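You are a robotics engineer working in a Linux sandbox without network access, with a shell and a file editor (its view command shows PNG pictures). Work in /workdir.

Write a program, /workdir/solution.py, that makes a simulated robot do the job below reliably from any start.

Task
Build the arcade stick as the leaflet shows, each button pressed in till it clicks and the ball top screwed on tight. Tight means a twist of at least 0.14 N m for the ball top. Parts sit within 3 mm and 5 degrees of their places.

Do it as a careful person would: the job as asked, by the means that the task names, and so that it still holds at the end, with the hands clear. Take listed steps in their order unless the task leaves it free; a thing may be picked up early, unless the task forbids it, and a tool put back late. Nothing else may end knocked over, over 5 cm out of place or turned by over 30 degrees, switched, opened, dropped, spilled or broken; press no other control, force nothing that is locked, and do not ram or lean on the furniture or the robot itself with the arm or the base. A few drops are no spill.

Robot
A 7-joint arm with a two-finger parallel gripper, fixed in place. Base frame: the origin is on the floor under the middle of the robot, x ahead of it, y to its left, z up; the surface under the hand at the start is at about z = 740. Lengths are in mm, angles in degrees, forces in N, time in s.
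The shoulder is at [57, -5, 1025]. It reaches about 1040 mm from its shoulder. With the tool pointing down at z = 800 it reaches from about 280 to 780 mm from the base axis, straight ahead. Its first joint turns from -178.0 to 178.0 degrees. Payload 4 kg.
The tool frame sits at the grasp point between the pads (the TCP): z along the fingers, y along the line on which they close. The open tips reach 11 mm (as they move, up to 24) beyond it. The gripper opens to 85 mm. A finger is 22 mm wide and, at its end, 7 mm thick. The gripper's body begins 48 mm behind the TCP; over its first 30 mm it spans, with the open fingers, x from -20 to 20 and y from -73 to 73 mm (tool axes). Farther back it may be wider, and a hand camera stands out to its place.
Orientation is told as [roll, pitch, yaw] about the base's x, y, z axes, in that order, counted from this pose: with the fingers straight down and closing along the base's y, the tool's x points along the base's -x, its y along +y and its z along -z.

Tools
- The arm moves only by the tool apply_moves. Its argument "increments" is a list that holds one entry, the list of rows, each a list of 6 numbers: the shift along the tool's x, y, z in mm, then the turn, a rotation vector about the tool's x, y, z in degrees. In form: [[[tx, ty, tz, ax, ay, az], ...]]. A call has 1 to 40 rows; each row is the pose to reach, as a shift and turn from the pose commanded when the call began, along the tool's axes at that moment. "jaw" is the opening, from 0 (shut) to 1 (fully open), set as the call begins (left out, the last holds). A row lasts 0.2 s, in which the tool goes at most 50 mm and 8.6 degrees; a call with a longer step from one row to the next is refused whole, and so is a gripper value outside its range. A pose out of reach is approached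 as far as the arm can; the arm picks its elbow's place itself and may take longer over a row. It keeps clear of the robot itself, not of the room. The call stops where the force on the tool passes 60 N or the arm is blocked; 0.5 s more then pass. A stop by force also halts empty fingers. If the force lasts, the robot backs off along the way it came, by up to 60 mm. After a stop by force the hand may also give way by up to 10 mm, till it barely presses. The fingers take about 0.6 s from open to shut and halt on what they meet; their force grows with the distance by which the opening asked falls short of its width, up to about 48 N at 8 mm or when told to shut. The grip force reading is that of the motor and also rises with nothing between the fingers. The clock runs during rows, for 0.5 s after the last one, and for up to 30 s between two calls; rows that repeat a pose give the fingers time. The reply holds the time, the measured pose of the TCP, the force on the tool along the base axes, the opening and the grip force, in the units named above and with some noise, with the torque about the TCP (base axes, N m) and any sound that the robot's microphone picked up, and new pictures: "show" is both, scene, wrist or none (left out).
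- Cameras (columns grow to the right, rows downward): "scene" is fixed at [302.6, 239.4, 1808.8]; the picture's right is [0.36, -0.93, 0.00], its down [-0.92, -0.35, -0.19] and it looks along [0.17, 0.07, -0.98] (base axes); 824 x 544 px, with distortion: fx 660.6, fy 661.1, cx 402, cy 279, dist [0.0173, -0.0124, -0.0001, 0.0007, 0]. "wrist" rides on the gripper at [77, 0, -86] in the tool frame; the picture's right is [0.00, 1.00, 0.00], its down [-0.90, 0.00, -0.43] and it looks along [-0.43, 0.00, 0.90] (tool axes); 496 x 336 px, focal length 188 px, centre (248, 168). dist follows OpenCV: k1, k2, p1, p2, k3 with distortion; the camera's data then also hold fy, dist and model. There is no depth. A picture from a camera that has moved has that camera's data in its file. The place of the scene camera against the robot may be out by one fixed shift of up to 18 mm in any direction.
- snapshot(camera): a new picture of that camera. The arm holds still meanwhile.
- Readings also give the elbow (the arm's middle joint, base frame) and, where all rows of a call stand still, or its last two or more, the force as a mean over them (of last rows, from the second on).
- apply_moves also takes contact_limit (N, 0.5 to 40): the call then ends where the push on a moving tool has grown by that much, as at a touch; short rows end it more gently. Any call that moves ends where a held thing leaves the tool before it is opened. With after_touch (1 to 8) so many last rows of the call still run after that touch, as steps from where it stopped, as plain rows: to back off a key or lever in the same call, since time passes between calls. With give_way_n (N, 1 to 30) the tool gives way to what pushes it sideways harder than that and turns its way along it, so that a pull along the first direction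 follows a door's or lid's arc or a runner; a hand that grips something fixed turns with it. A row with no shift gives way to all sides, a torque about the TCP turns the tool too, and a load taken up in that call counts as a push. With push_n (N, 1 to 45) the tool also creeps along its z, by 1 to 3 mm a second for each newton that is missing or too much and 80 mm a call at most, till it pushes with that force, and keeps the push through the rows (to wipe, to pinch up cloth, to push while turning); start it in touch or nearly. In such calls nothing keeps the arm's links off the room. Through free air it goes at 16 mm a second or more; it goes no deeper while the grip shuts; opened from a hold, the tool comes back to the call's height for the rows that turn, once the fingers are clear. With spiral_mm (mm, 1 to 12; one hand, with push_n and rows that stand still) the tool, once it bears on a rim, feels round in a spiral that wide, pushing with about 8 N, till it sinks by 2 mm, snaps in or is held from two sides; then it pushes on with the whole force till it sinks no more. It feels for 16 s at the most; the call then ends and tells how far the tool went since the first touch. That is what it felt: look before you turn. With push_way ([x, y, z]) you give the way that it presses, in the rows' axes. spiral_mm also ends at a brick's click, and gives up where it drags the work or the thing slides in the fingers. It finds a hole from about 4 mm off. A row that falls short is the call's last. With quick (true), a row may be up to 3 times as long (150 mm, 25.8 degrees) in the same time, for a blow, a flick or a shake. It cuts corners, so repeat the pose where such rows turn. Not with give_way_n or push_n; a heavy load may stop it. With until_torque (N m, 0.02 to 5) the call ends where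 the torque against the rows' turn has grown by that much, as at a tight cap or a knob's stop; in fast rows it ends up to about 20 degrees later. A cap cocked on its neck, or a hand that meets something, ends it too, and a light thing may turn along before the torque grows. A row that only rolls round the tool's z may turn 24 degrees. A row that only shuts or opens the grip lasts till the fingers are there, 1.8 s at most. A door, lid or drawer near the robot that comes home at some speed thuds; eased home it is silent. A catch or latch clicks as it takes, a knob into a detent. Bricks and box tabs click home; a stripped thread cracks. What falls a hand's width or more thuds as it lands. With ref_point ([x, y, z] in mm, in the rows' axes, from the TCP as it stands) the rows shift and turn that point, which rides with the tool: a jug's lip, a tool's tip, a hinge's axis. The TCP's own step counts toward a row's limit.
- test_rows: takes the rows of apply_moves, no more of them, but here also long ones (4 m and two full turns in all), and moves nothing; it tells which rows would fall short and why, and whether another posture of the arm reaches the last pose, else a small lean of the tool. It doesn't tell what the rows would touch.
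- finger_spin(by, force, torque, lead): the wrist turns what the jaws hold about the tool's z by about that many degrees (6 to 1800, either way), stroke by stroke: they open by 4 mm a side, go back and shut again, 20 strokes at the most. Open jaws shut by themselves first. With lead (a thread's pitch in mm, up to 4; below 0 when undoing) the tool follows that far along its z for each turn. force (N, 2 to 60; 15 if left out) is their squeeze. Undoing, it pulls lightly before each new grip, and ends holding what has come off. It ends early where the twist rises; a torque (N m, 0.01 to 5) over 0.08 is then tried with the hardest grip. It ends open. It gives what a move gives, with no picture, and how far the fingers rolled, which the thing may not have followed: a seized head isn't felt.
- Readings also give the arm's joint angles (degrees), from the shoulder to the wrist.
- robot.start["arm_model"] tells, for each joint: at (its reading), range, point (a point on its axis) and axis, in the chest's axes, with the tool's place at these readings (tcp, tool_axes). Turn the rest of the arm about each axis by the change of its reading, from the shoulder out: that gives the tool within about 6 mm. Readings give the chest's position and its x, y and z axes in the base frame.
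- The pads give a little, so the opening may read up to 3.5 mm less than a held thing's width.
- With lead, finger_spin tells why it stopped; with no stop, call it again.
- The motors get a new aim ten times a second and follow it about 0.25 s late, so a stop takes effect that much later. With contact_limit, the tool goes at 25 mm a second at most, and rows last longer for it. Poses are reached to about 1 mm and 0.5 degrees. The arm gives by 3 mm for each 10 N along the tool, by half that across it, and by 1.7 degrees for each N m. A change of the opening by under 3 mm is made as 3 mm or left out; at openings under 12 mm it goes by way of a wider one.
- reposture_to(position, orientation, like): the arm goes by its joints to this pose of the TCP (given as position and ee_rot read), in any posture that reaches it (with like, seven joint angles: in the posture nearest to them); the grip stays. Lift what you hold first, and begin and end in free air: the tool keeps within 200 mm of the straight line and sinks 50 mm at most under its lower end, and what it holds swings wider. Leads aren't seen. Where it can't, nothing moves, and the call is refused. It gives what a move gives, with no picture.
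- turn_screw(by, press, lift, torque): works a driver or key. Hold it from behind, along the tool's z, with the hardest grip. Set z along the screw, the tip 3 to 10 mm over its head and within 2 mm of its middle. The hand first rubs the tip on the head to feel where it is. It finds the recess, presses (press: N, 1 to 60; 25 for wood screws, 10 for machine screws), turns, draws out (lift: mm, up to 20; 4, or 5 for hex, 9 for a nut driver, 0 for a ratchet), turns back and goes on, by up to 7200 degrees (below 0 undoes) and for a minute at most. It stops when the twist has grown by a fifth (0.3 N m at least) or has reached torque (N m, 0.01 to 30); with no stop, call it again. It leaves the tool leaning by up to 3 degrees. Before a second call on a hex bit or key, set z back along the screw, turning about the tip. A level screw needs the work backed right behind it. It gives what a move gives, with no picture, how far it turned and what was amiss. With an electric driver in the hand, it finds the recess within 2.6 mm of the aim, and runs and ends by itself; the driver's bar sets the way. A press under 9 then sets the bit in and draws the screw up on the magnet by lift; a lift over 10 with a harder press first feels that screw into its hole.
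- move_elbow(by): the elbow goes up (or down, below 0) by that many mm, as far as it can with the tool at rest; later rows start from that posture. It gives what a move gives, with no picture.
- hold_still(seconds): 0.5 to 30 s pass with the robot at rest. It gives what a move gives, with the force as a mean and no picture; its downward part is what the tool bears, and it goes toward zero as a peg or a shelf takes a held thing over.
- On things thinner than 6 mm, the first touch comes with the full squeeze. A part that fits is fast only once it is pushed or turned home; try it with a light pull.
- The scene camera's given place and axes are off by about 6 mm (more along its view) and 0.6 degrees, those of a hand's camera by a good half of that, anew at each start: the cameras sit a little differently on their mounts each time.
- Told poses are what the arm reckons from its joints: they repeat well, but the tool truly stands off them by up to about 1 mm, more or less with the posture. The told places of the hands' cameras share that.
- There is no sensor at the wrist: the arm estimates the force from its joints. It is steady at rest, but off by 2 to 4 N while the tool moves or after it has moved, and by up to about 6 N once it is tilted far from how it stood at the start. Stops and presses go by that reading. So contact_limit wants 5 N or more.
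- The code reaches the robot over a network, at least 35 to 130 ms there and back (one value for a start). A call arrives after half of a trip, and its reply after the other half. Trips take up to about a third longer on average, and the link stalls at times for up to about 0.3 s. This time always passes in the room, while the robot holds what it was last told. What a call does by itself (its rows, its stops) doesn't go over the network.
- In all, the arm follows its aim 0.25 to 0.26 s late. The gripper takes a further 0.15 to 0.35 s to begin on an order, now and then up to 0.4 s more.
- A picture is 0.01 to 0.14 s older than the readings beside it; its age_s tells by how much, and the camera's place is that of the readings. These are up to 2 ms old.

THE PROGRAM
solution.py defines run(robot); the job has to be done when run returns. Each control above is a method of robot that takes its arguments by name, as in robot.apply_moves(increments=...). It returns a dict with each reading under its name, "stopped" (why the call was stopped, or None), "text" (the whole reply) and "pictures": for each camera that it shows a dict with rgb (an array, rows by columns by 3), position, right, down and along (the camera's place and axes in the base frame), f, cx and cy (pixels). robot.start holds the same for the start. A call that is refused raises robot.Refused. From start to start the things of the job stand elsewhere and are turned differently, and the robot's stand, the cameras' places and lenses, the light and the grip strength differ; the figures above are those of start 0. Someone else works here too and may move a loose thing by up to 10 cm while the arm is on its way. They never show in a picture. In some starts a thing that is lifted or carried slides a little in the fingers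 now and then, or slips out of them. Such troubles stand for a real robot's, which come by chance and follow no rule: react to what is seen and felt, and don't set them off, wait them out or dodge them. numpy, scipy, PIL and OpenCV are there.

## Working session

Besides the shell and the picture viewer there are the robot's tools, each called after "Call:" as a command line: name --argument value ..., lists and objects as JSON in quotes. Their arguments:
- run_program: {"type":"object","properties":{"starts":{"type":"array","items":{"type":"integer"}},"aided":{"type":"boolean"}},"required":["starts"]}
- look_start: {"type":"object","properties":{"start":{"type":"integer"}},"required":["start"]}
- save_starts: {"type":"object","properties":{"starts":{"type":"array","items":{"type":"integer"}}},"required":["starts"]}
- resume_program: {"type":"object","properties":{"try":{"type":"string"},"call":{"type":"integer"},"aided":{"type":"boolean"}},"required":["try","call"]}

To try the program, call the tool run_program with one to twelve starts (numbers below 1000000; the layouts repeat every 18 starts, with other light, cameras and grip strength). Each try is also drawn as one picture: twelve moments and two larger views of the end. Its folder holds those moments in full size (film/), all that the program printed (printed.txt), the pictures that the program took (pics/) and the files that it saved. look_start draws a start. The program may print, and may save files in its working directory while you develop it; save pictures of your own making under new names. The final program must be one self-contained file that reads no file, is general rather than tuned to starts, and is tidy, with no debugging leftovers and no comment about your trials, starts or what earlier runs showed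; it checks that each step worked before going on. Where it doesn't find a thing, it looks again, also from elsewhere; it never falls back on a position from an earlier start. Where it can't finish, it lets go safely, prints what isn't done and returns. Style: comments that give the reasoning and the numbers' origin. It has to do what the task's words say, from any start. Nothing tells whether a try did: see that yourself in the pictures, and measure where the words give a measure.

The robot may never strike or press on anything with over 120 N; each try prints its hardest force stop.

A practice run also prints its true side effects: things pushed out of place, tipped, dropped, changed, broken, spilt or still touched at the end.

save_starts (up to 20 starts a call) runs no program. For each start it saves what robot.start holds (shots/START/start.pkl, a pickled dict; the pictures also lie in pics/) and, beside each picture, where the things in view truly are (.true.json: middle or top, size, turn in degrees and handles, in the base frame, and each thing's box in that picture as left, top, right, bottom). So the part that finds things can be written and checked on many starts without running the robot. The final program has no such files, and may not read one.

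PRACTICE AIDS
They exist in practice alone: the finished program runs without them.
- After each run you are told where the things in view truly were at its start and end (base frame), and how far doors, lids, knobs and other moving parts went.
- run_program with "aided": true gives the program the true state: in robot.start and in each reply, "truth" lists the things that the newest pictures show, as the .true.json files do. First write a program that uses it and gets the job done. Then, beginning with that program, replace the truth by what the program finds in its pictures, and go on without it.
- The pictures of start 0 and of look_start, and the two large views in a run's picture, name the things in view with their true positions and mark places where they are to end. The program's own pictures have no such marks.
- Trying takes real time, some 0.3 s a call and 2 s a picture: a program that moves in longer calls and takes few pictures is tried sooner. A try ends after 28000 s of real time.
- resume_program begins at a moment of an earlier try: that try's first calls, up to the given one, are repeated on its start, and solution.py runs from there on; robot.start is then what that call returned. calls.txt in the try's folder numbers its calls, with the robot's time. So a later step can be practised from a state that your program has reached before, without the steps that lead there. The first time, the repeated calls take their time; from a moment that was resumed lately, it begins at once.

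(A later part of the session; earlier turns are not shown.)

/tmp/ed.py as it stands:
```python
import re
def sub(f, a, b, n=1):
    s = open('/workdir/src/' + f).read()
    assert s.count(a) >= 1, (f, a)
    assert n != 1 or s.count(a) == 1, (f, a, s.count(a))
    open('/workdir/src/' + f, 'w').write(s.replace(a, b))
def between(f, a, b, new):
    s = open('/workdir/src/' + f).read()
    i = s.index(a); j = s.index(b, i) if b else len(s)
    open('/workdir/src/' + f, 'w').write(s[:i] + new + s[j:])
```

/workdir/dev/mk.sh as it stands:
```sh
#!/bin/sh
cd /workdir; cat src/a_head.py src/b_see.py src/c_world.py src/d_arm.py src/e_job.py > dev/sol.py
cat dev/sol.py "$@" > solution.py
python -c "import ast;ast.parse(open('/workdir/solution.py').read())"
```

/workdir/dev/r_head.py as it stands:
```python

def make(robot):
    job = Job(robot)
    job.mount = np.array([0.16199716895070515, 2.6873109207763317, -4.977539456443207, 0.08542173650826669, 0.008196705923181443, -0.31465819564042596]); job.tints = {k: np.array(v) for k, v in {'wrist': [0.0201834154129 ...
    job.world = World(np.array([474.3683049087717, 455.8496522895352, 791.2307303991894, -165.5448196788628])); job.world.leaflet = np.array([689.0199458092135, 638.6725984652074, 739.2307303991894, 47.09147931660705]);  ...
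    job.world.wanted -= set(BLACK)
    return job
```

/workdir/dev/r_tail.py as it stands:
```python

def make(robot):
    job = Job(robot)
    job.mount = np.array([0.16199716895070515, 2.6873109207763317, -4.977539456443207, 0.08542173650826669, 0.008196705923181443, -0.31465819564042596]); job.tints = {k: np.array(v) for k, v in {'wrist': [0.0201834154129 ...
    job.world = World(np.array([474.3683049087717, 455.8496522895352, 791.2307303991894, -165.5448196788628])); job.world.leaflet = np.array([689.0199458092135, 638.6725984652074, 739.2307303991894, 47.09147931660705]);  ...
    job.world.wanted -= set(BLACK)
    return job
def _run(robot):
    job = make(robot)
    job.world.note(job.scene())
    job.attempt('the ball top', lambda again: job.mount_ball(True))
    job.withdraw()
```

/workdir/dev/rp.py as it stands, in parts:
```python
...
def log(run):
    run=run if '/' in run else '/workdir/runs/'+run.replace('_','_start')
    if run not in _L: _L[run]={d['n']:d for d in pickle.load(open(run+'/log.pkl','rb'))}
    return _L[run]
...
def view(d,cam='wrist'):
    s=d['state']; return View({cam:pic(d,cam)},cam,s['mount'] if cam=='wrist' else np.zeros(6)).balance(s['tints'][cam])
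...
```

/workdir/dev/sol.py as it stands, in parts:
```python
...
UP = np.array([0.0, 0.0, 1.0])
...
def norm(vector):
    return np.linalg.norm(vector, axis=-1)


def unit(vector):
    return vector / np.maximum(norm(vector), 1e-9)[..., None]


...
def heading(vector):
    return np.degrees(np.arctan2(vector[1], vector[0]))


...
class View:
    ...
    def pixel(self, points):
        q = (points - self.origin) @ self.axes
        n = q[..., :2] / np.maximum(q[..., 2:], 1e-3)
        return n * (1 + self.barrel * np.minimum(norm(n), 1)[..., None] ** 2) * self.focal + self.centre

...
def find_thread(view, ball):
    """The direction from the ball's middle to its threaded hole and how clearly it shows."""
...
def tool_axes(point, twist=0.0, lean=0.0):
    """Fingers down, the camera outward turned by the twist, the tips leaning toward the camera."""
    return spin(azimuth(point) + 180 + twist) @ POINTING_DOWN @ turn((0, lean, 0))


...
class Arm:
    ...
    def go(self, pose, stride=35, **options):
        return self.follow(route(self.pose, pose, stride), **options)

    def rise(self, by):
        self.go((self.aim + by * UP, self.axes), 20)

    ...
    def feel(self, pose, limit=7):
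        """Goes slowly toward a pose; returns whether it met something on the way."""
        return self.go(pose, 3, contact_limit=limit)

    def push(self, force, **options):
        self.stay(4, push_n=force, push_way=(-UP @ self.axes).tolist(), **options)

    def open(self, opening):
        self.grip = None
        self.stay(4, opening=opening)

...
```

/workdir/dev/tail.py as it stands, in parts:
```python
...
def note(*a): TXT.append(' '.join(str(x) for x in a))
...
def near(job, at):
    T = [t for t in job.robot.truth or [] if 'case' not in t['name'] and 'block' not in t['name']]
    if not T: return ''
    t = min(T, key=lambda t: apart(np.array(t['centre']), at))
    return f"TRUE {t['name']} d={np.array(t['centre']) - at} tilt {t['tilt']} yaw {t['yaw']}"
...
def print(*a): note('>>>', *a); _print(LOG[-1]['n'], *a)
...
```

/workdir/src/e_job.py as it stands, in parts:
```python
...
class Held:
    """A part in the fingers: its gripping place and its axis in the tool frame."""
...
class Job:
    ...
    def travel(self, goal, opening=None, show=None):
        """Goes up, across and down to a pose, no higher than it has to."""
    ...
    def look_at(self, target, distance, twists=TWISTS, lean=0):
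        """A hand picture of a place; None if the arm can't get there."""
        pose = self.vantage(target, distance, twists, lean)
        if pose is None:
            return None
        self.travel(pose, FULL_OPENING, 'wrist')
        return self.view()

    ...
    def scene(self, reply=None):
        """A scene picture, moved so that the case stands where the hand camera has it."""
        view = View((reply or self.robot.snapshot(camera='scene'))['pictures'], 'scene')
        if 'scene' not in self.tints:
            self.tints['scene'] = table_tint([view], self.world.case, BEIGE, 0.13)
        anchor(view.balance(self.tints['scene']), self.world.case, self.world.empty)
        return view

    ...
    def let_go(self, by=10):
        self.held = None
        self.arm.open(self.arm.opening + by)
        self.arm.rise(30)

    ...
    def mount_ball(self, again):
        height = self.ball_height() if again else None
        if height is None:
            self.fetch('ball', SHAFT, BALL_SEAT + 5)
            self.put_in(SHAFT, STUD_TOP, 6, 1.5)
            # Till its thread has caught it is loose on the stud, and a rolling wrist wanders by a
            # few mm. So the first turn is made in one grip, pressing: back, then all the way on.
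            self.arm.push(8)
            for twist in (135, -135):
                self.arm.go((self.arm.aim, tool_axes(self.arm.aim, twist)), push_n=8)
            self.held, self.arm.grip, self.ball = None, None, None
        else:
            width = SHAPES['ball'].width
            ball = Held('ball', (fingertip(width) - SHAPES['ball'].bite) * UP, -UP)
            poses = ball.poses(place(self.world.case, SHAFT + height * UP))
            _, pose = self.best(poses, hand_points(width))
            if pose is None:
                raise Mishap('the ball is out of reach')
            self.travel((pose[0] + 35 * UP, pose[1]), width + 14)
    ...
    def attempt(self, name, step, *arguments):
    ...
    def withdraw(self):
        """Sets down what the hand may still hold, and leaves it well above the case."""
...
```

```bash
cd /workdir && cut -c1-215 runs/035_start1000/log.txt
```

```text
  2 647.5 mount_ball/ball_height/look_at_shaft/travel [520.9, 513.5, 852.4] F [0.5, 0.0, 0.2] w 85.1 q [3, 40, 9, 77, 94]  
TRACK_CASE [ 474.9  455.2  791.2 -165.5] [ 0.6 -0.7  0.   0. ] [([474.0, 456.0, 784.0], -166.0)]
BALL_HEIGHT None
  3 651.5 locate/examine/look_at/travel [514.6, 455.0, 879.1] F [0.9, -0.5, -0.3] w 85.1 q [19, 52, -16, 76, 8]  
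FIT_PART red [511.4 451.5 796.6] [ 0. -0. -1.] views 1 misfit 0.84 lead 0.03 TRUE ball top d=[ 0.6  3.5 12.4] tilt 94 yaw 0.0
  4 655.1 locate/examine/look_at/travel [499.1, 472.4, 861.9] F [0.9, -1.1, 0.5] w 85.1 q [12, 39, 8, 86, 66]  
FIT_PART ball [512.5 453.6 807.7] [0. 0. 1.] views 2 misfit 0.66 lead 0.15 TRUE ball top d=[-0.5  1.4  1.3] tilt 94 yaw 0.0
FIT_PART ball [512.5 453.7 807.7] [0. 0. 1.] views 1 misfit 0.33 lead 0.25 TRUE ball top d=[-0.5  1.3  1.3] tilt 94 yaw 0.0
  5 660.4 fetch/ball_axis/look_at/travel [510.0, 434.3, 855.2] F [0.9, -1.0, 0.4] w 85.1 q [35, 58, -26, 74, -59]  
  6 661.8 fetch/ball_axis/look_at/travel [510.1, 434.4, 854.4] F [1.3, -0.2, 0.6] w 85.1 q [19, 58, -12, 72, -66]  {'out of reach, approached as far as the arm can': 'row 1'}
  7 664.0 fetch/ball_axis/look_at/travel [512.9, 423.9, 852.1] F [-0.2, -0.5, -0.3] w 85.1 q [26, 62, -22, 69, -100]  
FIND_THREAD az -77 el 10 0.42
  8 665.3 fetch/ball_axis/look_at/travel [513.0, 424.0, 852.3] F [-0.2, -1.2, -0.7] w 85.1 q [16, 62, -14, 68, -104]  {'out of reach, approached as far as the arm can': 'row 1'}
  9 668.8 fetch/ball_axis/look_at/travel [542.0, 453.7, 851.8] F [-0.1, -0.1, 0.8] w 85.1 q [-1, 46, 1, 75, -31]  
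FIND_THREAD az 38 el 82 0.20
  10 671.8 fetch/ball_axis/look_at/travel [512.1, 483.2, 872.9] F [0.8, -1.1, -0.2] w 85.1 q [-14, 44, 12, 78, 25]  
FIND_THREAD az 50 el 33 0.20
  11 674.8 fetch/ball_axis/look_at/travel [481.8, 453.9, 852.5] F [1.1, -1.2, 0.3] w 85.1 q [-32, 61, 28, 70, 97]  
FIND_THREAD az 174 el -6 0.21
BALL_AXIS az 103 tilt 100 TRUE ball top d=[-0.5  1.3  1.3] tilt 94 yaw 0.0
  12 676.5 set_aside/grip/close_on/travel [481.8, 453.8, 852.3] F [0.9, -0.3, 0.6] w 85.1 q [-15, 61, 12, 67, 105]  {'out of reach, approached as far as the arm can': 'row 1'}
  13 681.0 set_aside/grip/close_on/travel [500.5, 454.1, 862.1] F [-0.4, 0.1, 0.3] w 70.1 q [18, 57, -15, 71, -25]  
  14 684.1 set_aside/grip/close_on/travel [512.6, 454.0, 868.9] F [0.4, -0.8, 0.9] w 70.1 q [37, 54, -31, 77, -106]  
LOOK_AGAIN ball [512.5 453.8 807.7] TRUE ball top d=[-0.5  1.2  1.3] tilt 94 yaw 0.0
  15 685.6 set_aside/grip/close_on/go [512.5, 454.3, 858.2] F [1.0, 0.1, 1.2] w 49.3 q [37, 55, -31, 75, -106]  
  16 688.6 grip/close_on/feel/go [512.0, 453.0, 823.7] F [0.6, -0.5, 0.7] w 49.3 q [36, 57, -32, 72, -106]  
  17 690.5 set_aside/grip/close_on/stay [512.3, 452.9, 824.2] F [1.9, -0.9, 1.8] w 33.6 q [36, 57, -32, 72, -106]  
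  18 691.3 set_aside/grip/rise/go [512.1, 453.2, 843.7] F [0.8, -1.2, -0.5] w 33.6 q [36, 56, -31, 74, -106]  
GRIP ball r 641 [-122.5    0.     0. ]
  19 692.8 fetch/set_aside/put_down/travel [512.3, 453.3, 843.9] F [0.8, -0.5, 0.5] w 33.6 q [19, 55, -17, 71, -114]  {'out of reach, approached as far as the arm can': 'row 1'}
  20 695.5 fetch/set_aside/put_down/travel [524.0, 299.7, 833.2] F [-0.5, -0.8, 0.1] w 33.6 q [-3, 95, -45, 45, -68]  
  21 698.0 fetch/set_aside/put_down/travel [530.1, 238.4, 792.7] F [-0.4, -0.7, -0.4] w 33.6 q [-14, 102, -59, 42, -42]  
  22 700.9 set_aside/put_down/feel/go [530.0, 237.4, 766.8] F [-0.2, -1.0, 0.0] w 33.6 q [-14, 101, -60, 40, -38] stopped in row 12: the force on the tool changed by as much as was ask 
  23 702.7 put_down/let_go/open/stay [530.0, 237.5, 766.8] F [-0.5, -0.8, -0.4] w 43.5 q [-14, 101, -60, 40, -38]  
  24 703.6 put_down/let_go/rise/go [529.6, 237.7, 796.5] F [-0.5, -0.6, -0.6] w 43.5 q [-13, 102, -59, 43, -42]  
  25 708.2 locate/examine/look_at/travel [528.9, 247.2, 818.3] F [0.7, -1.3, 0.4] w 85.1 q [-4, 92, -12, 42, -15]  
  26 710.0 locate/examine/look_at/travel [529.0, 249.9, 824.9] F [0.1, 0.3, 1.3] w 85.1 q [-3, 86, 3, 50, -3]  
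FIT_PART ball [528.6 250.1 755.7] [0. 0. 1.] views 1 misfit 0.21 lead 0.24 TRUE ball top d=[0.4 0.9 1.3] tilt 54 yaw 62.0
BALL_AXIS az 93 tilt 55 TRUE ball top d=[0.4 0.9 1.3] tilt 54 yaw 62.0
  27 714.4 set_aside/grip/close_on/travel [527.6, 257.2, 815.4] F [0.9, -0.8, 0.1] w 70.1 q [-9, 69, 27, 75, 40]  
LOOK_AGAIN ball [528.9 249.8 755.7] TRUE ball top d=[0.1 1.2 1.3] tilt 54 yaw 62.0
  28 716.0 set_aside/grip/close_on/go [528.2, 256.8, 804.9] F [1.6, -1.5, 0.4] w 49.3 q [-8, 70, 28, 74, 39]  
  29 718.9 grip/close_on/feel/go [528.3, 256.5, 770.0] F [1.9, -0.6, 0.4] w 49.3 q [-8, 70, 28, 70, 37]  
  30 721.1 set_aside/grip/close_on/stay [528.1, 256.3, 770.6] F [1.9, -1.4, 0.3] w 33.9 q [-8, 70, 28, 70, 38]  
  31 722.0 set_aside/grip/rise/go [528.0, 256.8, 790.3] F [1.5, -0.5, -0.1] w 33.9 q [-8, 70, 28, 72, 38]  
GRIP ball r 531 [ 64.5  22.6 -10.8]
  32 726.6 fetch/set_aside/put_down/travel [522.0, 254.0, 794.0] F [2.0, -0.7, 1.4] w 33.9 q [35, 104, 8, 25, -80]  
  33 729.3 set_aside/put_down/feel/go [523.1, 254.2, 769.6] F [2.1, -1.4, 1.1] w 33.9 q [34, 104, 7, 22, -81] stopped in row 11: the force on the tool changed by as much as was ask 
  34 731.1 put_down/let_go/open/stay [523.1, 254.2, 769.6] F [2.1, -1.5, 1.0] w 43.5 q [34, 104, 7, 22, -81]  
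  35 732.0 put_down/let_go/rise/go [522.1, 254.0, 800.1] F [1.0, 0.5, 1.5] w 43.5 q [35, 104, 8, 26, -79]  
  36 733.8 locate/examine/look_at/travel [522.4, 253.8, 799.9] F [1.2, -0.3, 1.0] w 43.5 q [20, 103, 31, 29, -100]  {'out of reach, approached as far as the arm can': 'row 1'}
  37 736.3 locate/examine/look_at/travel [530.6, 250.5, 826.3] F [0.0, -0.6, 0.2] w 85.1 q [-24, 85, 21, 54, -16]  
FIT_PART ball [529.6 249.3 755.7] [0. 0. 1.] views 1 misfit 0.20 lead 0.24 TRUE ball top d=[-0.6  0.7  1.3] tilt 0 yaw -49.0
BALL_AXIS az 0 tilt 0 TRUE ball top d=[-0.6  0.7  1.3] tilt 0 yaw -49.0
  38 738.0 fetch/grip/close_on/travel [529.1, 249.2, 816.7] F [0.5, -1.1, 0.7] w 70.4 q [-23, 86, 21, 52, -16]  
LOOK_AGAIN ball [529.6 249.5 755.7] TRUE ball top d=[-0.6  0.5  1.3] tilt 0 yaw -49.0
  39 740.2 fetch/grip/close_on/go [530.0, 248.9, 806.8] F [-0.3, -1.3, -0.1] w 49.3 q [-23, 86, 21, 51, -16]  
  40 743.2 grip/close_on/feel/go [530.0, 249.2, 771.2] F [1.4, -1.2, 0.6] w 49.3 q [-21, 87, 23, 47, -17]  
  41 745.1 fetch/grip/close_on/stay [529.9, 249.0, 772.3] F [1.2, -0.4, 0.7] w 33.9 q [-21, 87, 22, 47, -17]  
  42 745.9 fetch/grip/rise/go [529.5, 249.4, 792.1] F [0.1, -1.2, -0.2] w 33.9 q [-23, 87, 23, 49, -18]  
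GRIP ball r 532 [-0.  0.  0.]
  43 748.8 mount_ball/put_in/line_up/travel [544.6, 471.7, 874.6] F [0.7, -0.9, 0.1] w 33.9 q [-25, 38, 23, 83, -6]  
TRACK_CASE [ 474.4  455.2  791.2 -165.6] [-0.5  0.   0.  -0. ] [([474.0, 456.0, 784.0], -166.0)]
LINE_UP Held(kind='ball', at=array([-0. , -0. , 16.6]), axis=array([ 0.,  0., -1.])) [ 2. -0.  0.] HELD [544.6 471.6 858. ] TRUE ball top d=[-0.6 -0.6  1. ] tilt 0 yaw -30.0
  44 749.9 <lambda>/mount_ball/put_in/travel [544.5, 471.8, 874.8] F [0.9, -1.4, -1.2] w 33.9 q [-21, 38, 19, 82, -5]  {'out of reach, approached as far as the arm can': 'row 1'}
  45 751.0 <lambda>/mount_ball/put_in/travel [560.9, 489.3, 868.4] F [0.8, -0.3, 0.4] w 33.9 q [-20, 25, 19, 89, -3]  
  46 752.7 mount_ball/put_in/feel/go [561.5, 490.4, 857.4] F [4.5, 1.1, -1.7] w 33.6 q [-20, 26, 19, 87, -3] stopped in row 5: the force on the tool changed by as much as was aske 
  47 754.0 <lambda>/mount_ball/push/stay [561.5, 490.3, 857.4] F [3.9, 1.1, 7.1] w 33.6 q [-20, 28, 19, 85, -3]  
  48 758.0 <lambda>/mount_ball/go [561.8, 489.6, 853.9] F [0.1, -1.6, 5.9] w 34.6 q [-34, 27, 31, 87, 125]  
  49 762.7 <lambda>/mount_ball/go [560.5, 489.5, 853.3] F [-0.9, -2.4, 7.1] w 34.6 q [-12, 27, 12, 86, -30]  
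  50 766.2 <lambda>/mount_ball/go [561.3, 490.8, 853.0] F [-3.5, -3.3, 8.0] w 34.6 q [2, 27, -2, 86, -134]  
  51 827.6 <lambda>/mount_ball [561.4, 490.0, 852.1] F [1.0, 0.0, 1.0] w 48.3 q [14, 27, -13, 86, -152]  {'fingers rolled': 740.0}
  52 888.8 <lambda>/mount_ball [560.9, 488.8, 851.9] F [1.7, -0.1, 0.1] w 48.3 q [16, 27, -15, 87, -152]  {'fingers rolled': 720.0}
  53 941.1 <lambda>/mount_ball [561.5, 490.4, 850.7] F [1.9, -0.5, 0.6] w 48.0 q [-5, 23, 4, 89, 13] the twist at the wrist rose to the torque asked for {'fingers rolled': 425.0}
  54 953.7 <lambda>/mount_ball [562.0, 490.7, 850.9] F [0.9, -0.2, 0.7] w 48.6 q [-5, 22, 4, 89, 11] the twist at the wrist rose to the torque asked for {'fingers rolled': 2.0}
  55 955.0 <lambda>/mount_ball/rise/go [562.5, 490.9, 896.2] F [0.0, -1.1, 0.2] w 48.6 q [-5, 11, 4, 99, 11]  
  56 958.9 mount_ball/ball_height/look_at_shaft/travel [582.4, 450.1, 853.8] F [1.7, -0.7, -0.3] w 84.8 q [4, 40, -16, 78, -92]  
TRACK_CASE [ 474.6  454.8  791.2 -165.6] [ 0.2 -0.4  0.  -0. ] [([475.0, 456.0, 784.0], -166.0)]
BALL_HEIGHT 43.27883764058254
  57 959.9 withdraw/recover/rise/go [582.3, 450.0, 893.4] F [0.2, -0.3, 0.7] w 84.8 q [4, 36, -16, 83, -94]  
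  58 963.7 withdraw/look_at/travel [474.4, 454.8, 991.2] F [1.3, -0.6, 1.4] w 84.8 q [-11, 48, 8, 87, -4]  
```

```bash
cd /workdir && cat > /tmp/bs.py <<'E'
import sys, glob, pickle, numpy as np
for f in sorted(glob.glob('/workdir/runs/02[89]_start*/log.pkl')):
    L=pickle.load(open(f,'rb'))
    for i,d in enumerate(L):
        if d['name']=='finger_spin' and L[i-1]['name']!='finger_spin':
            print(f.split('/')[3], [(e['gripper_width'], e['grasp_force']) for e in L[i-6:i]])
E
./py /tmp/bs.py; ./py - <<'E'
import pickle
L=pickle.load(open('/workdir/runs/035_start1000/log.pkl','rb'))
for d in L[40:55]: print(d['n'],d['gripper_width'],d['grasp_force'],d['wrist_torque'],d['ee_rot'])
E
```

```text
028_start21 [(48.8, 0.1), (34.0, 51.5), (34.0, 51.5), (34.0, 50.8), (34.0, 51.1), (34.0, 51.7)]
028_start23 [(49.0, 0.0), (34.6, 47.0), (34.6, 47.9), (34.6, 48.0), (34.6, 48.0), (34.6, 47.8)]
028_start24 [(34.5, 49.8), (34.5, 50.0), (34.5, 49.8), (34.5, 50.3), (34.5, 49.9), (34.5, 49.9)]
028_start28 [(49.2, 0.1), (34.4, 41.8), (34.4, 41.8), (34.4, 41.9), (34.4, 42.1), (34.4, 42.1)]
028_start32 [(48.8, 0.0), (34.8, 60.7), (34.8, 60.3), (34.8, 60.7), (34.8, 60.9), (34.8, 60.4)]
028_start39 [(48.6, 0.1), (33.9, 48.9), (33.9, 48.8), (33.9, 48.7), (33.9, 48.6), (33.9, 49.1)]
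028_start48 [(34.0, 47.6), (34.0, 47.3), (34.0, 47.0), (34.0, 46.6), (34.0, 47.6), (34.0, 47.3)]
028_start63 [(34.4, 44.2), (34.4, 44.2), (34.4, 44.3), (34.4, 44.3), (34.4, 44.5), (34.4, 44.3)]
028_start64 [(34.8, 56.8), (34.8, 57.1), (34.8, 56.8), (34.8, 56.6), (34.8, 56.9), (34.4, 56.6)]
028_start8 [(48.9, 0.0), (34.5, 53.0), (34.5, 52.8), (34.5, 53.0), (34.5, 53.3), (34.5, 52.6)]
029_start133 [(49.3, 0.0), (33.9, 59.0), (33.9, 58.7), (33.9, 58.4), (33.9, 59.2), (33.9, 58.1)]
029_start135 [(34.4, 49.8), (34.4, 49.1), (34.0, 49.9), (34.0, 49.3), (34.0, 49.9), (34.0, 49.3)]
029_start198 [(49.1, 0.2), (34.0, 46.1), (34.0, 45.6), (34.0, 46.0), (34.0, 45.8), (34.0, 45.6)]
029_start199 [(48.8, 0.0), (34.7, 55.5), (34.7, 56.0), (34.7, 55.6), (34.7, 55.8), (34.7, 55.5)]
029_start200 [(49.1, 0.1), (34.3, 53.1), (34.3, 53.3), (34.3, 53.2), (34.3, 52.7), (34.3, 52.9)]
029_start202 [(34.3, 61.4), (34.3, 61.6), (34.3, 61.6), (33.5, 62.3), (33.5, 61.6), (33.5, 62.1)]
029_start205 [(49.3, 0.0), (33.9, 43.4), (33.9, 43.3), (33.9, 43.7), (33.9, 43.8), (33.9, 43.9)]
029_start209 [(49.2, 0.1), (34.8, 63.9), (34.8, 63.6), (34.8, 63.4), (34.8, 63.8), (34.8, 64.1)]
029_start211 [(49.1, 0.2), (33.6, 49.0), (33.6, 48.5), (33.6, 48.6), (33.6, 48.4), (33.6, 48.2)]
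029_start213 [(49.3, 0.1), (34.6, 48.7), (34.6, 49.3), (34.6, 48.8), (34.6, 49.0), (34.6, 48.5)]
029_start214 [(49.2, 0.0), (34.8, 54.6), (34.8, 54.5), (34.8, 54.8), (34.8, 54.4), (34.8, 54.3)]
029_start215 [(48.6, 0.2), (34.3, 46.0), (34.3, 45.9), (34.3, 45.8), (34.3, 45.6), (34.3, 45.6)]
40 49.3 0.0 [0.19, 0.17, 0.13] [0.0, 0.0, -152.0]
41 33.9 52.8 [0.06, 0.11, 0.07] [0.0, 0.0, -152.0]
42 33.9 52.8 [0.16, -0.02, 0.01] [0.0, 0.0, -152.0]
43 33.9 53.0 [0.13, 0.22, 0.09] [0.2, -0.1, -133.8]
44 33.9 53.0 [0.2, 0.26, 0.1] [0.2, -0.1, -133.8]
45 33.9 52.9 [0.05, 0.13, 0.04] [-0.3, -0.2, -133.8]
46 33.6 52.5 [0.08, 0.29, 0.04] [0.5, 0.1, -133.8]
47 33.6 52.8 [-0.26, 0.22, 0.08] [0.3, 0.6, -133.7]
48 34.6 52.5 [0.06, 0.0, -0.86] [0.2, 0.1, -2.8]
49 34.6 53.1 [-0.1, 0.2, 0.07] [0.0, -0.1, -163.0]
50 34.6 52.9 [-0.04, 0.01, -0.05] [0.1, -0.1, 89.6]
51 48.3 0.0 [0.04, 0.1, -0.05] [0.1, 0.2, 69.3]
52 48.3 0.2 [-0.11, 0.31, 0.05] [0.0, 0.5, 68.6]
53 48.0 0.0 [-0.01, 0.37, -0.03] [-0.7, -1.1, -122.0]
54 48.6 0.0 [-0.02, 0.3, 0.0] [-0.9, -1.1, -124.3]
```

```bash
cd /workdir && cat > /tmp/e1.py <<'E'
import sys; sys.path.insert(0,'/tmp')
from ed import *
sub('e_job.py',"""            # few mm. So the first turn is made in one grip, pressing: back, then all the way on.
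            self.arm.push(8)
            for twist in (135, -135):
                self.arm.go((self.arm.aim, tool_axes(self.arm.aim, twist)), push_n=8)
""","""            # few mm. So it is pressed on through the first stroke, as far as the wrist turns.
            self.arm.push(8)
            self.arm.go((self.arm.aim, tool_axes(self.arm.aim, -140)), push_n=8)
""")
E
./py /tmp/e1.py; sh dev/mk.sh dev/tail.py dev/r_tail.py
```

```text
(no output)
```

Call:
resume_program --try "030_start1000" --call 284 --aided true

```text
start 1000: the program ran to its end; ended at 964 s after 60 calls; force stops 0; side effects: none; picture: runs/036_start1000/film.png
truly, at the start (base frame, mm): arcade stick case middle [474.0, 456.0, 784.0], turned -166.0 degrees; shaft sleeve middle [145.0, 691.0, 753.0], turned 61.0 degrees; dust washer middle [369.0, 740.0, 762.0], turned -49.0 degrees; red button middle [862.0, 285.0, 752.0], turned -69.0 degrees; yellow button middle [771.0, 161.0, 752.0], turned 176.0 degrees; green button middle [769.0, 471.0, 752.0], turned 40.0 degrees; blue button middle [711.0, 76.0, 752.0], turned 46.0 degrees; green button middle [791.0, 363.0, 752.0], turned -5.0 degrees; blue button middle [571.0, 227.0, 752.0], turned 50.0 degrees; red button middle [652.0, 123.0, 752.0], turned 2.0 degrees; yellow button middle [685.0, 373.0, 752.0], turned -159.0 degrees; white button middle [248.0, 667.0, 752.0], turned 43.0 degrees; white button middle [161.0, 774.0, 752.0], turned -99.0 degrees; white button middle [314.0, 595.0, 752.0], turned 92.0 degrees; ball top middle [236.0, 518.0, 757.0], turned -163.0 degrees
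truly, at the end (base frame, mm): arcade stick case middle [474.0, 456.0, 784.0], turned -166.0 degrees; dust washer middle [562.0, 490.0, 793.0], turned -69.0 degrees; red button middle [407.0, 464.0, 787.0], turned 31.0 degrees; yellow button middle [369.0, 460.0, 787.0], turned 134.0 degrees; green button middle [418.0, 423.0, 787.0], turned 94.0 degrees; blue button middle [444.0, 473.0, 787.0], turned 103.0 degrees; green button middle [476.0, 496.0, 787.0], turned 29.0 degrees; blue button middle [379.0, 420.0, 787.0], turned 64.0 degrees; red button middle [487.0, 455.0, 787.0], turned 44.0 degrees; yellow button middle [454.0, 433.0, 787.0], turned -115.0 degrees; white button middle [431.0, 371.0, 787.0], turned 16.0 degrees; white button middle [394.0, 362.0, 787.0], turned -152.0 degrees; white button middle [468.0, 380.0, 787.0], turned 71.0 degrees; ball top middle [560.0, 490.0, 836.0], turned -9.0 degrees; peg block middle [369.0, 740.0, 752.0], turned -49.0 degrees; leaflet middle [753.0, 709.0, 873.0], turned -44.0 degrees
```

```bash
cd /workdir && cut -c1-200 runs/036_start1000/log.txt | (head -8; echo ...; tail -16); ./py - <<'E'
import pickle
L=pickle.load(open('/workdir/runs/036_start1000/log.pkl','rb'))
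for d in L[-14:]: print(d['n'],d['gripper_width'],d['wrist_torque'],d['ee_rot'])
E
```

```text
  2 656.2 mount_ball/ball_height/look_at_shaft/travel [521.1, 513.2, 854.0] F [1.7, 0.9, 0.0] w 85.1 q [5, 39, 8, 77, 95]  
TRACK_CASE [ 474.8  455.3  791.2 -165.6] [ 0.5 -0.5  0.  -0. ] [([474.0, 456.0, 784.0], -166.0)]
BALL_HEIGHT None
  4 660.1 locate/search/look_at/travel [556.0, 544.7, 907.4] F [-0.4, -1.5, 0.2] w 85.1 q [13, 25, -12, 83, 3]  
  6 662.6 locate/examine/look_at/travel [512.9, 447.7, 880.9] F [0.7, -0.9, 1.2] w 85.1 q [14, 54, -12, 74, 6]  
FIT_PART ball [512.3 453.6 807.7] [0. 0. 1.] views 1 misfit 0.83 lead 0.04 TRUE ball top d=[-0.3  1.4  1.3] tilt 94 yaw 0.0
  7 665.8 locate/examine/look_at/travel [500.3, 474.1, 873.9] F [2.3, -0.6, -0.3] w 85.1 q [7, 36, 12, 89, 66]  
FIT_PART ball [512.3 453.6 807.7] [0. 0. 1.] views 2 misfit 0.63 lead 0.17 TRUE ball top d=[-0.3  1.4  1.3] tilt 94 yaw 0.0
...
[560.3, 490.1, 853.1] F [1.3, -1.5, 0.2] w 49.3 q [7, 30, -6, 84, -74] the twist at the wrist rose to the torque asked for {'fingers rolled': 2.0}
  57 957.3 <lambda>/mount_ball/rise/go [560.2, 490.1, 898.8] F [0.7, -1.0, 1.3] w 49.3 q [7, 23, -6, 91, -74]  
  58 959.1 mount_ball/ball_height/look_at_shaft/travel [582.2, 450.4, 852.8] F [0.6, 0.0, 1.7] w 85.1 q [5, 39, -16, 78, -92]  
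TRACK_CASE [ 474.3  455.1  791.2 -165.5] [0.  0.1 0.  0.1] [([474.0, 456.0, 784.0], -166.0)]
BALL_HEIGHT 43.2965273521321
  59 960.1 withdraw/recover/rise/go [582.1, 449.7, 893.6] F [0.6, -0.8, 1.2] w 85.1 q [5, 36, -16, 83, -93]  
  60 963.9 withdraw/look_at/travel [473.9, 454.7, 991.5] F [1.2, -0.4, 0.8] w 85.1 q [-10, 48, 7, 87, -3]  
47 34.9 [-0.02, 0.16, 0.02] [0.6, -0.1, -97.5]
48 34.9 [0.16, -0.03, 0.03] [0.4, 0.1, -97.2]
49 34.9 [0.04, 0.13, 0.1] [0.5, 0.1, -97.2]
50 34.9 [0.19, 0.17, 0.08] [0.6, 0.1, -97.2]
51 34.9 [0.16, 0.23, 0.01] [0.0, 0.0, 100.6]
52 34.9 [0.23, 0.17, 0.08] [0.0, 0.0, 84.6]
53 49.9 [0.07, 0.17, -0.01] [0.5, -0.4, 64.3]
54 49.6 [0.04, 0.23, 0.16] [0.3, -0.3, 63.8]
55 48.6 [-0.07, 0.08, -0.08] [-0.5, -0.2, 151.2]
56 49.3 [0.09, 0.15, 0.03] [-0.5, -0.2, 148.3]
57 49.3 [0.06, 0.16, 0.0] [-0.6, -0.1, 148.3]
58 85.1 [-0.07, 0.06, 0.05] [0.3, -11.9, 119.3]
59 85.1 [0.07, 0.1, -0.08] [0.0, -11.9, 119.3]
60 85.1 [0.08, 0.23, -0.06] [-0.2, 0.1, -132.2]
```

```bash
cd /workdir && cat dev/r_head.py > dev/r_tail.py; cat >> dev/r_tail.py <<'E'
def _run(robot):
    job = make(robot)
    job.world.note(job.scene())
    job.held = Held('ball', np.array([0, 0, 16.]), -UP); job.arm.grip = job.arm.opening
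    p = np.array([598, 704, 757.5]); axes = tool_axes(p, 0, 42)
    job.travel((p - axes @ job.held.at + 40 * UP - 30 * axes[:, 2], axes))
    job.arm.go((p - axes @ job.held.at - 12 * axes[:, 2], axes), 5)
    job.arm.feel((p - axes @ job.held.at + 3 * axes[:, 2], axes))
    job.let_go()
    job.arm.rise(60)
    job.world.note(job.scene())
    job.attempt('the ball top', lambda again: job.mount_ball(True))
    job.withdraw()
E
sh dev/mk.sh dev/tail.py dev/r_tail.py
```

```text
(no output)
```

Call:
resume_program --try "030_start1000" --call 268 --aided true

```text
start 1000: the program ran to its end; ended at 1431 s after 214 calls; force stops 0; side effects: none; picture: runs/037_start1000/film.png
truly, at the start (base frame, mm): arcade stick case middle [474.0, 456.0, 784.0], turned -166.0 degrees; shaft sleeve middle [145.0, 691.0, 753.0], turned 61.0 degrees; dust washer middle [369.0, 740.0, 762.0], turned -49.0 degrees; red button middle [862.0, 285.0, 752.0], turned -69.0 degrees; yellow button middle [771.0, 161.0, 752.0], turned 176.0 degrees; green button middle [769.0, 471.0, 752.0], turned 40.0 degrees; blue button middle [711.0, 76.0, 752.0], turned 46.0 degrees; green button middle [791.0, 363.0, 752.0], turned -5.0 degrees; blue button middle [571.0, 227.0, 752.0], turned 50.0 degrees; red button middle [652.0, 123.0, 752.0], turned 2.0 degrees; yellow button middle [685.0, 373.0, 752.0], turned -159.0 degrees; white button middle [248.0, 667.0, 752.0], turned 43.0 degrees; white button middle [161.0, 774.0, 752.0], turned -99.0 degrees; white button middle [314.0, 595.0, 752.0], turned 92.0 degrees; ball top middle [236.0, 518.0, 757.0], turned -163.0 degrees
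truly, at the end (base frame, mm): arcade stick case middle [475.0, 456.0, 784.0], turned -166.0 degrees; dust washer middle [561.0, 490.0, 793.0], turned -67.0 degrees; red button middle [408.0, 464.0, 787.0], turned 31.0 degrees; yellow button middle [369.0, 461.0, 787.0], turned 134.0 degrees; green button middle [418.0, 423.0, 787.0], turned 94.0 degrees; blue button middle [445.0, 473.0, 787.0], turned 103.0 degrees; green button middle [477.0, 496.0, 787.0], turned 29.0 degrees; blue button middle [380.0, 420.0, 787.0], turned 64.0 degrees; red button middle [487.0, 455.0, 787.0], turned 44.0 degrees; yellow button middle [455.0, 433.0, 787.0], turned -115.0 degrees; white button middle [431.0, 371.0, 787.0], turned 16.0 degrees; white button middle [394.0, 362.0, 787.0], turned -152.0 degrees; white button middle [468.0, 380.0, 787.0], turned 71.0 degrees; ball top middle [561.0, 490.0, 836.0], turned -41.0 degrees; peg block middle [369.0, 740.0, 752.0], turned -49.0 degrees; leaflet middle [754.0, 710.0, 873.0], turned -44.0 degrees
56 the ball top: the ball part does not go in
84 the ball top: the ball part does not go in
111 the ball top: the ball part does not go in
138 the ball top: the ball part does not go in
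159 the ball top: the ball has come off
```

```bash
cd /workdir && grep -n "^[A-Z>]" runs/037_start1000/log.txt | grep -v "TRACK_CASE" | cut -c1-220
```

```text
11:BALL_HEIGHT None
13:FIT_PART red [599.6 701.8 758.3] [0. 0. 1.] views 1 misfit 0.25 lead 0.01 TRUE ball top d=[-0.6  0.2 -1.3] tilt 54 yaw 167.0
17:FIT_PART ball [599.8 702.1 755.7] [0. 0. 1.] views 2 misfit 0.34 lead 0.51 TRUE ball top d=[-0.8 -0.1  1.3] tilt 54 yaw 167.0
19:LOOK_AGAIN ball [599.8 701.5 755.7] TRUE ball top d=[-0.8  0.5  1.3] tilt 54 yaw 167.0
24:GRIP ball r 885 [ 0. -0. 35.]
35:FIT_PART ball [532.1 249.7 755.7] [0. 0. 1.] views 1 misfit 0.22 lead 0.21 TRUE ball top d=[-0.1  1.3  1.3] tilt 54 yaw 70.0
37:FIND_THREAD az -82 el 9 0.17
39:FIND_THREAD az -9 el 79 0.19
41:FIND_THREAD az 22 el 29 0.18
43:FIND_THREAD az 88 el 31 0.19
44:BALL_AXIS az 0 tilt 0 TRUE ball top d=[-0.1  1.3  1.3] tilt 54 yaw 70.0
47:LOOK_AGAIN ball [532.3 250.  755.7] TRUE ball top d=[-0.3  1.   1.3] tilt 54 yaw 70.0
52:GRIP ball r 534 [-0.  0.  0.]
55:LINE_UP Held(kind='ball', at=array([-0.4,  0. , 16.6]), axis=array([ 0.,  0., -1.])) [ 0.7 -0.   0.4] HELD [543.  471.9 858.1] TRUE ball top d=[-0.   1.1  1.9] tilt 53 yaw 89.0
62:LINE_UP Held(kind='ball', at=array([-0.4,  0. , 16.6]), axis=array([ 0.,  0., -1.])) [ 0.6 -0.   0.4] HELD [543.  473.  859.2] TRUE ball top d=[-1.   1.   1.8] tilt 53 yaw 89.0
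69:LINE_UP Held(kind='ball', at=array([-0.4,  0. , 16.6]), axis=array([ 0.,  0., -1.])) [ 0.6 -0.   0.4] HELD [542.8 472.3 858.2] TRUE ball top d=[-0.8  0.7  1.8] tilt 53 yaw 89.0
74:>>> the ball top: the ball part does not go in
82:BALL_HEIGHT None
85:FIT_PART ball [531.4 250.2 755.7] [0. 0. 1.] views 1 misfit 0.21 lead 0.21 TRUE ball top d=[-0.4  0.8  1.3] tilt 54 yaw 74.0
86:BALL_AXIS az 0 tilt 0 TRUE ball top d=[-0.4  0.8  1.3] tilt 54 yaw 74.0
88:LOOK_AGAIN ball [531.5 250.6 755.7] TRUE ball top d=[-0.5  0.4  1.3] tilt 54 yaw 74.0
93:GRIP ball r 534 [-0.  0.  0.]
96:LINE_UP Held(kind='ball', at=array([ 0.1, -0. , 16.7]), axis=array([ 0.,  0., -1.])) [0.7 0.1 0.1] HELD [543.3 472.2 857.9] TRUE ball top d=[-1.3 -0.2  2.1] tilt 55 yaw 90.0
103:LINE_UP Held(kind='ball', at=array([ 0.1, -0. , 16.7]), axis=array([ 0.,  0., -1.])) [0.6 0.1 0.1] HELD [542.5 472.3 858.2] TRUE ball top d=[-1.5 -0.3  1.8] tilt 55 yaw 90.0
110:LINE_UP Held(kind='ball', at=array([ 0.1, -0. , 16.7]), axis=array([ 0.,  0., -1.])) [0.7 0.1 0.1] HELD [542.9 471.8 858.1] TRUE ball top d=[-1.9 -0.8  1.9] tilt 56 yaw 90.0
115:>>> the ball top: the ball part does not go in
123:BALL_HEIGHT None
125:FIT_PART ball [530.2 250.  755.7] [0. 0. 1.] views 1 misfit 0.21 lead 0.23 TRUE ball top d=[-0.2  1.   1.3] tilt 54 yaw 76.0
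126:BALL_AXIS az 0 tilt 0 TRUE ball top d=[-0.2  1.   1.3] tilt 54 yaw 76.0
128:LOOK_AGAIN ball [530.  250.  755.7] TRUE ball top d=[-0.   1.   1.3] tilt 54 yaw 76.0
133:GRIP ball r 532 [-0.  0.  0.]
136:LINE_UP Held(kind='ball', at=array([ 0.3,  0. , 16.9]), axis=array([ 0.,  0., -1.])) [16.2  0.3  0.1] HELD [547.8 467.5 858.6] TRUE ball top d=[-0.8  0.5  1.4] tilt 54 yaw 108.0
143:LINE_UP Held(kind='ball', at=array([ 0.3,  0. , 16.9]), axis=array([ 0.,  0., -1.])) [16.2  0.3  0.1] HELD [547.7 468.  858.3] TRUE ball top d=[-0.7  0.   1.7] tilt 54 yaw 108.0
150:LINE_UP Held(kind='ball', at=array([ 0.3,  0. , 16.9]), axis=array([ 0.,  0., -1.])) [16.3  0.3  0.1] HELD [548.4 467.3 857.8] TRUE ball top d=[-0.4  0.7  1.2] tilt 55 yaw 107.0
155:>>> the ball top: the ball part does not go in
163:BALL_HEIGHT None
165:FIT_PART ball [530.3 250.2 755.7] [0. 0. 1.] views 1 misfit 0.20 lead 0.22 TRUE ball top d=[-0.3  0.8  1.3] tilt 54 yaw 78.0
166:BALL_AXIS az 0 tilt 0 TRUE ball top d=[-0.3  0.8  1.3] tilt 54 yaw 78.0
168:LOOK_AGAIN ball [530.2 250.2 755.7] TRUE ball top d=[-0.2  0.8  1.3] tilt 54 yaw 78.0
173:GRIP ball r 533 [-0.  0.  0.]
176:LINE_UP Held(kind='ball', at=array([-0. ,  0. , 16.2]), axis=array([-0.,  0., -1.])) [ 0.6  0.  -0.1] HELD [542.3 471.9 857.8] TRUE ball top d=[-1.3  0.1  1.2] tilt 55 yaw 93.0
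183:LINE_UP Held(kind='ball', at=array([-0. ,  0. , 16.2]), axis=array([-0.,  0., -1.])) [ 0.7  0.  -0.1] HELD [543.4 471.7 857.3] TRUE ball top d=[-1.4  0.3  1.7] tilt 55 yaw 93.0
190:LINE_UP Held(kind='ball', at=array([-0. ,  0. , 16.2]), axis=array([-0.,  0., -1.])) [ 0.6  0.  -0.1] HELD [542.5 471.9 857.9] TRUE ball top d=[-1.5  0.1  1.1] tilt 56 yaw 93.0
195:>>> the ball top: the ball part does not go in
203:BALL_HEIGHT None
205:FIT_PART ball [531.1 250.2 755.7] [0. 0. 1.] views 1 misfit 0.23 lead 0.19 TRUE ball top d=[-0.1  0.8  1.3] tilt 54 yaw 78.0
207:FIT_PART ball [531.1 250.  755.7] [0. 0. 1.] views 2 misfit 0.26 lead 0.46 TRUE ball top d=[-0.1  1.   1.3] tilt 54 yaw 78.0
208:BALL_AXIS az 0 tilt 0 TRUE ball top d=[-0.1  1.   1.3] tilt 54 yaw 78.0
210:LOOK_AGAIN ball [531.4 250.6 755.7] TRUE ball top d=[-0.4  0.4  1.3] tilt 54 yaw 78.0
215:GRIP ball r 534 [-0.  0.  0.]
218:LINE_UP Held(kind='ball', at=array([ 0.4,  0. , 15.8]), axis=array([ 0.,  0., -1.])) [ 1.9 -0.   0. ] HELD [542.8 471.5 857.8] TRUE ball top d=[-2.8 -1.5  1.2] tilt 56 yaw 93.0
226:>>> the ball top: the ball has come off
230:BALL_HEIGHT None
232:FIT_PART ball [508.3 471.1 807.7] [0. 0. 1.] views 1 misfit 1.00 lead 0.07 TRUE ball top d=[-1.3 -1.1  1.3] tilt 81 yaw -56.0
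234:FIT_PART ball [507.5 470.7 807.7] [0. 0. 1.] views 2 misfit 0.85 lead 0.07 TRUE ball top d=[-0.5 -0.7  1.3] tilt 81 yaw -56.0
235:FIT_PART red [502.6 473.3 810.3] [0. 0. 1.] views 1 misfit 0.59 lead 0.02 TRUE ball top d=[ 4.4 -3.3 -1.3] tilt 81 yaw -56.0
237:FIT_PART ball [507.7 470.5 807.7] [0. 0. 1.] views 2 misfit 0.70 lead 0.04 TRUE ball top d=[-0.7 -0.5  1.3] tilt 81 yaw -56.0
239:FIT_PART ball [507.8 470.3 807.7] [0. 0. 1.] views 3 misfit 0.65 lead 0.16 TRUE ball top d=[-0.8 -0.3  1.3] tilt 81 yaw -56.0
240:FIT_PART ball [507.6 470.2 807.7] [0. 0. 1.] views 2 misfit 0.61 lead 0.14 TRUE ball top d=[-0.6 -0.2  1.3] tilt 81 yaw -56.0
243:FIND_THREAD az -12 el 17 0.28
245:FIND_THREAD az 34 el -8 0.35
247:FIND_THREAD az 26 el 10 0.22
249:FIND_THREAD az -165 el 11 0.16
250:BALL_AXIS az -146 tilt 82 TRUE ball top d=[-0.6 -0.2  1.3] tilt 81 yaw -56.0
253:LOOK_AGAIN ball [507.6 470.2 807.7] TRUE ball top d=[-0.6 -0.2  1.3] tilt 81 yaw -56.0
258:GRIP ball r 649 [-12.6   0.    0. ]
264:FIT_PART ball [530.8 251.  755.7] [0. 0. 1.] views 1 misfit 0.21 lead 0.22 TRUE ball top d=[-0.8  1.   1.3] tilt 54 yaw -113.0
265:BALL_AXIS az 147 tilt 52 TRUE ball top d=[-0.8  1.   1.3] tilt 54 yaw -113.0
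267:LOOK_AGAIN ball [530.9 251.  755.7] TRUE ball top d=[-0.9  1.   1.3] tilt 54 yaw -113.0
272:GRIP ball r 534 [-61.1  13.1   7.3]
281:FIT_PART ball [531.6 248.3 755.7] [0. 0. 1.] views 1 misfit 0.25 lead 0.20 TRUE ball top d=[-0.6  0.7  1.3] tilt 0 yaw -84.0
283:FIT_PART ball [531.4 248.5 755.7] [0. 0. 1.] views 2 misfit 0.28 lead 0.45 TRUE ball top d=[-0.4  0.5  1.3] tilt 0 yaw -84.0
284:BALL_AXIS az 0 tilt 0 TRUE ball top d=[-0.4  0.5  1.3] tilt 0 yaw -84.0
286:LOOK_AGAIN ball [531.6 248.5 755.7] TRUE ball top d=[-0.6  0.5  1.3] tilt 0 yaw -84.0
291:GRIP ball r 533 [0. 0. 0.]
294:LINE_UP Held(kind='ball', at=array([ 0.3, -0. , 16.3]), axis=array([-0.,  0., -1.])) [23.3  0.3  0. ] HELD [550.9 467.4 857.8] TRUE ball top d=[-0.9 -0.4  1.2] tilt 0 yaw -45.0
306:BALL_HEIGHT 43.437902920749025
```

```bash
cd /workdir && grep -h "slipped" runs/0[0-3]*/printed.txt | sed 's/^[0-9]* //' | sort | uniq -c | sort -rn; sed -n 30,38p runs/037_start1000/log.txt | cut -c1-150; sed -n 288,300p runs/037_start1000/calls.txt; cat dev/r_head.py > dev/r_tail.py; cat >> dev/r_tail.py <<'E'
def _run(robot):
    job = make(robot)
    job.world.note(job.scene())
    at = np.array([532.1, 250.5, 756.5])
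    for lean in (-35,):
        for twist in (-135, -90, -45, 0, 45, 90, 135):
            v = job.look_at(at + 30 * tool_axes(at, twist, lean)[:, 0], 45, [twist], lean)
            if v:
                note('EL', twist, lean, np.degrees(np.arcsin(unit(v.origin - at)[2])), heading(v.origin - at), norm(v.origin - at), near(job, at)); find_thread(v, at)
E
sh dev/mk.sh dev/tail.py dev/r_tail.py
```

```text
      4 button 3 (white): the part slipped out of the fingers
      3 button 8 (green): the part slipped out of the fingers
      2 button 4 (red): the part slipped out of the fingers
      1 sleeve: the part slipped out of the fingers
      1 button 9 (blue): the part slipped out of the fingers
      1 button 7 (blue): the part slipped out of the fingers
      1 button 6 (green): the part slipped out of the fingers
      1 button 2 (white): the part slipped out of the fingers
      1 button 11 (yellow): the part slipped out of the fingers
      1 button 1 (white): the part slipped out of the fingers
  27 656.0 put_down/let_go/rise/go [523.9, 256.4, 798.2] F [2.0, 0.6, 0.4] w 44.2 q [30, 94, 19, 41, -106]  
  28 657.5 locate/examine/look_at/travel [524.2, 256.5, 798.2] F [1.3, -1.0, 0.3] w 44.2 q [13, 94, 37, 46, -120]  {'out of reach, approached as far a
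  29 659.8 locate/examine/look_at/travel [530.2, 250.6, 822.0] F [0.1, -0.9, -0.5] w 85.1 q [-26, 86, 27, 53, -30]  
  30 661.5 locate/examine/look_at/travel [530.0, 250.7, 822.0] F [0.4, 0.4, -0.3] w 85.1 q [-2, 87, 6, 49, -13]  {'out of reach, approached as far as 
  31 662.6 locate/examine/look_at/travel [530.9, 250.0, 824.5] F [0.8, -1.1, 1.3] w 85.1 q [-6, 85, 6, 52, -4]  
FIT_PART ball [532.1 249.7 755.7] [0. 0. 1.] views 1 misfit 0.22 lead 0.21 TRUE ball top d=[-0.1  1.3  1.3] tilt 54 yaw 70.0
  32 667.1 fetch/ball_axis/look_at/travel [523.7, 221.2, 800.3] F [0.5, -1.7, 0.8] w 85.1 q [24, 92, -22, 48, -94]  
FIND_THREAD az -82 el 9 0.17
  33 670.5 fetch/ball_axis/look_at/travel [560.8, 240.8, 801.2] F [0.6, -0.1, 0.3] w 85.1 q [2, 82, -2, 51, -28]  
288 640.7 s apply_moves
289 641.6 s apply_moves
290 645.3 s apply_moves
291 647.6 s move_elbow
292 650.3 s apply_moves
293 653.3 s apply_moves
294 655.0 s apply_moves
295 656.0 s apply_moves
296 657.5 s move_elbow
297 659.8 s apply_moves
298 661.5 s move_elbow
299 662.6 s apply_moves
300 667.1 s apply_moves
```

Call:
resume_program --try "037_start1000" --call 299 --aided true

```text
start 1000: the program ran to its end; ended at 681 s after 8 calls; force stops 0; side effects: none; picture: runs/038_start1000/film.png
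truly, at the start (base frame, mm): arcade stick case middle [474.0, 456.0, 784.0], turned -166.0 degrees; shaft sleeve middle [145.0, 691.0, 753.0], turned 61.0 degrees; dust washer middle [369.0, 740.0, 762.0], turned -49.0 degrees; red button middle [862.0, 285.0, 752.0], turned -69.0 degrees; yellow button middle [771.0, 161.0, 752.0], turned 176.0 degrees; green button middle [769.0, 471.0, 752.0], turned 40.0 degrees; blue button middle [711.0, 76.0, 752.0], turned 46.0 degrees; green button middle [791.0, 363.0, 752.0], turned -5.0 degrees; blue button middle [571.0, 227.0, 752.0], turned 50.0 degrees; red button middle [652.0, 123.0, 752.0], turned 2.0 degrees; yellow button middle [685.0, 373.0, 752.0], turned -159.0 degrees; white button middle [248.0, 667.0, 752.0], turned 43.0 degrees; white button middle [161.0, 774.0, 752.0], turned -99.0 degrees; white button middle [314.0, 595.0, 752.0], turned 92.0 degrees; ball top middle [236.0, 518.0, 757.0], turned -163.0 degrees
truly, at the end (base frame, mm): arcade stick case middle [474.0, 456.0, 784.0], turned -166.0 degrees; shaft sleeve middle [560.0, 490.0, 805.0], turned 31.0 degrees; dust washer middle [560.0, 491.0, 793.0], turned -67.0 degrees; red button middle [407.0, 464.0, 787.0], turned 31.0 degrees; yellow button middle [369.0, 461.0, 787.0], turned 134.0 degrees; green button middle [418.0, 423.0, 787.0], turned 94.0 degrees; blue button middle [444.0, 473.0, 787.0], turned 103.0 degrees; green button middle [477.0, 496.0, 787.0], turned 29.0 degrees; blue button middle [379.0, 420.0, 787.0], turned 64.0 degrees; red button middle [487.0, 455.0, 787.0], turned 44.0 degrees; yellow button middle [454.0, 433.0, 787.0], turned -115.0 degrees; white button middle [431.0, 371.0, 787.0], turned 16.0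 degrees; white button middle [394.0, 362.0, 787.0], turned -152.0 degrees; white button middle [468.0, 380.0, 787.0], turned 71.0 degrees; ball top middle [531.0, 250.0, 757.0], turned 69.0 degrees
```

```bash
cd /workdir && grep "^[A-Z>]" runs/038_start1000/log.txt | cut -c1-200; ./py - <<'E'
import sys; sys.path.insert(0,'/workdir/dev')
from rp import *
L=log('038_1000'); ims=[]
for n,d in L.items():
    if 'pictures' in d and 'wrist' in d['pictures'] and 'state' in d:
        v=view(d); t=[t for t in d['truth'] if 'ball' in t['name']]
        if not t: continue
        c=v.pixel(np.array(t[0]['centre'],float)).round().astype(int)
        ims.append(cv2.resize(v.rgb[c[1]-30:c[1]+30,c[0]-30:c[0]+30,::-1].astype(np.uint8),None,fx=3,fy=3,interpolation=cv2.INTER_CUBIC))
cv2.imwrite('/tmp/m.png',np.hstack(ims))
E
```

```text
EL -135 -35 28.663786104049017 -108.50423229244308 241.41482712776406 TRUE ball top d=[-1.1 -0.5  0.5] tilt 54 yaw 69.0
FIND_THREAD az -107 el -36 0.30
EL -90 -35 16.64294883524556 -64.26871595450496 172.7524642749156 TRUE ball top d=[-1.1 -0.5  0.5] tilt 54 yaw 69.0
FIND_THREAD az -38 el -38 0.65
EL -45 -35 16.570600895936906 -18.92473328089818 173.16409872139124 TRUE ball top d=[-1.1 -0.5  0.5] tilt 54 yaw 69.0
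FIND_THREAD az -43 el -39 0.64
EL 0 -35 23.76692232062225 27.77585647889019 170.10068766905815 TRUE ball top d=[-1.1 -0.5  0.5] tilt 54 yaw 69.0
FIND_THREAD az 23 el -37 0.28
EL 45 -35 25.690045234881104 77.69434770591432 186.51900523234332 TRUE ball top d=[-1.1 -0.5  0.5] tilt 54 yaw 69.0
FIND_THREAD az 93 el -33 0.26
EL 90 -35 23.990769829579463 120.28363277522092 205.89843015487818 TRUE ball top d=[-1.1 -0.5  0.5] tilt 54 yaw 69.0
FIND_THREAD az 127 el -37 0.27
EL 135 -35 28.690945915222205 164.9255361150711 241.17151293902117 TRUE ball top d=[-1.1 -0.5  0.5] tilt 54 yaw 69.0
FIND_THREAD az 178 el -33 0.26
```

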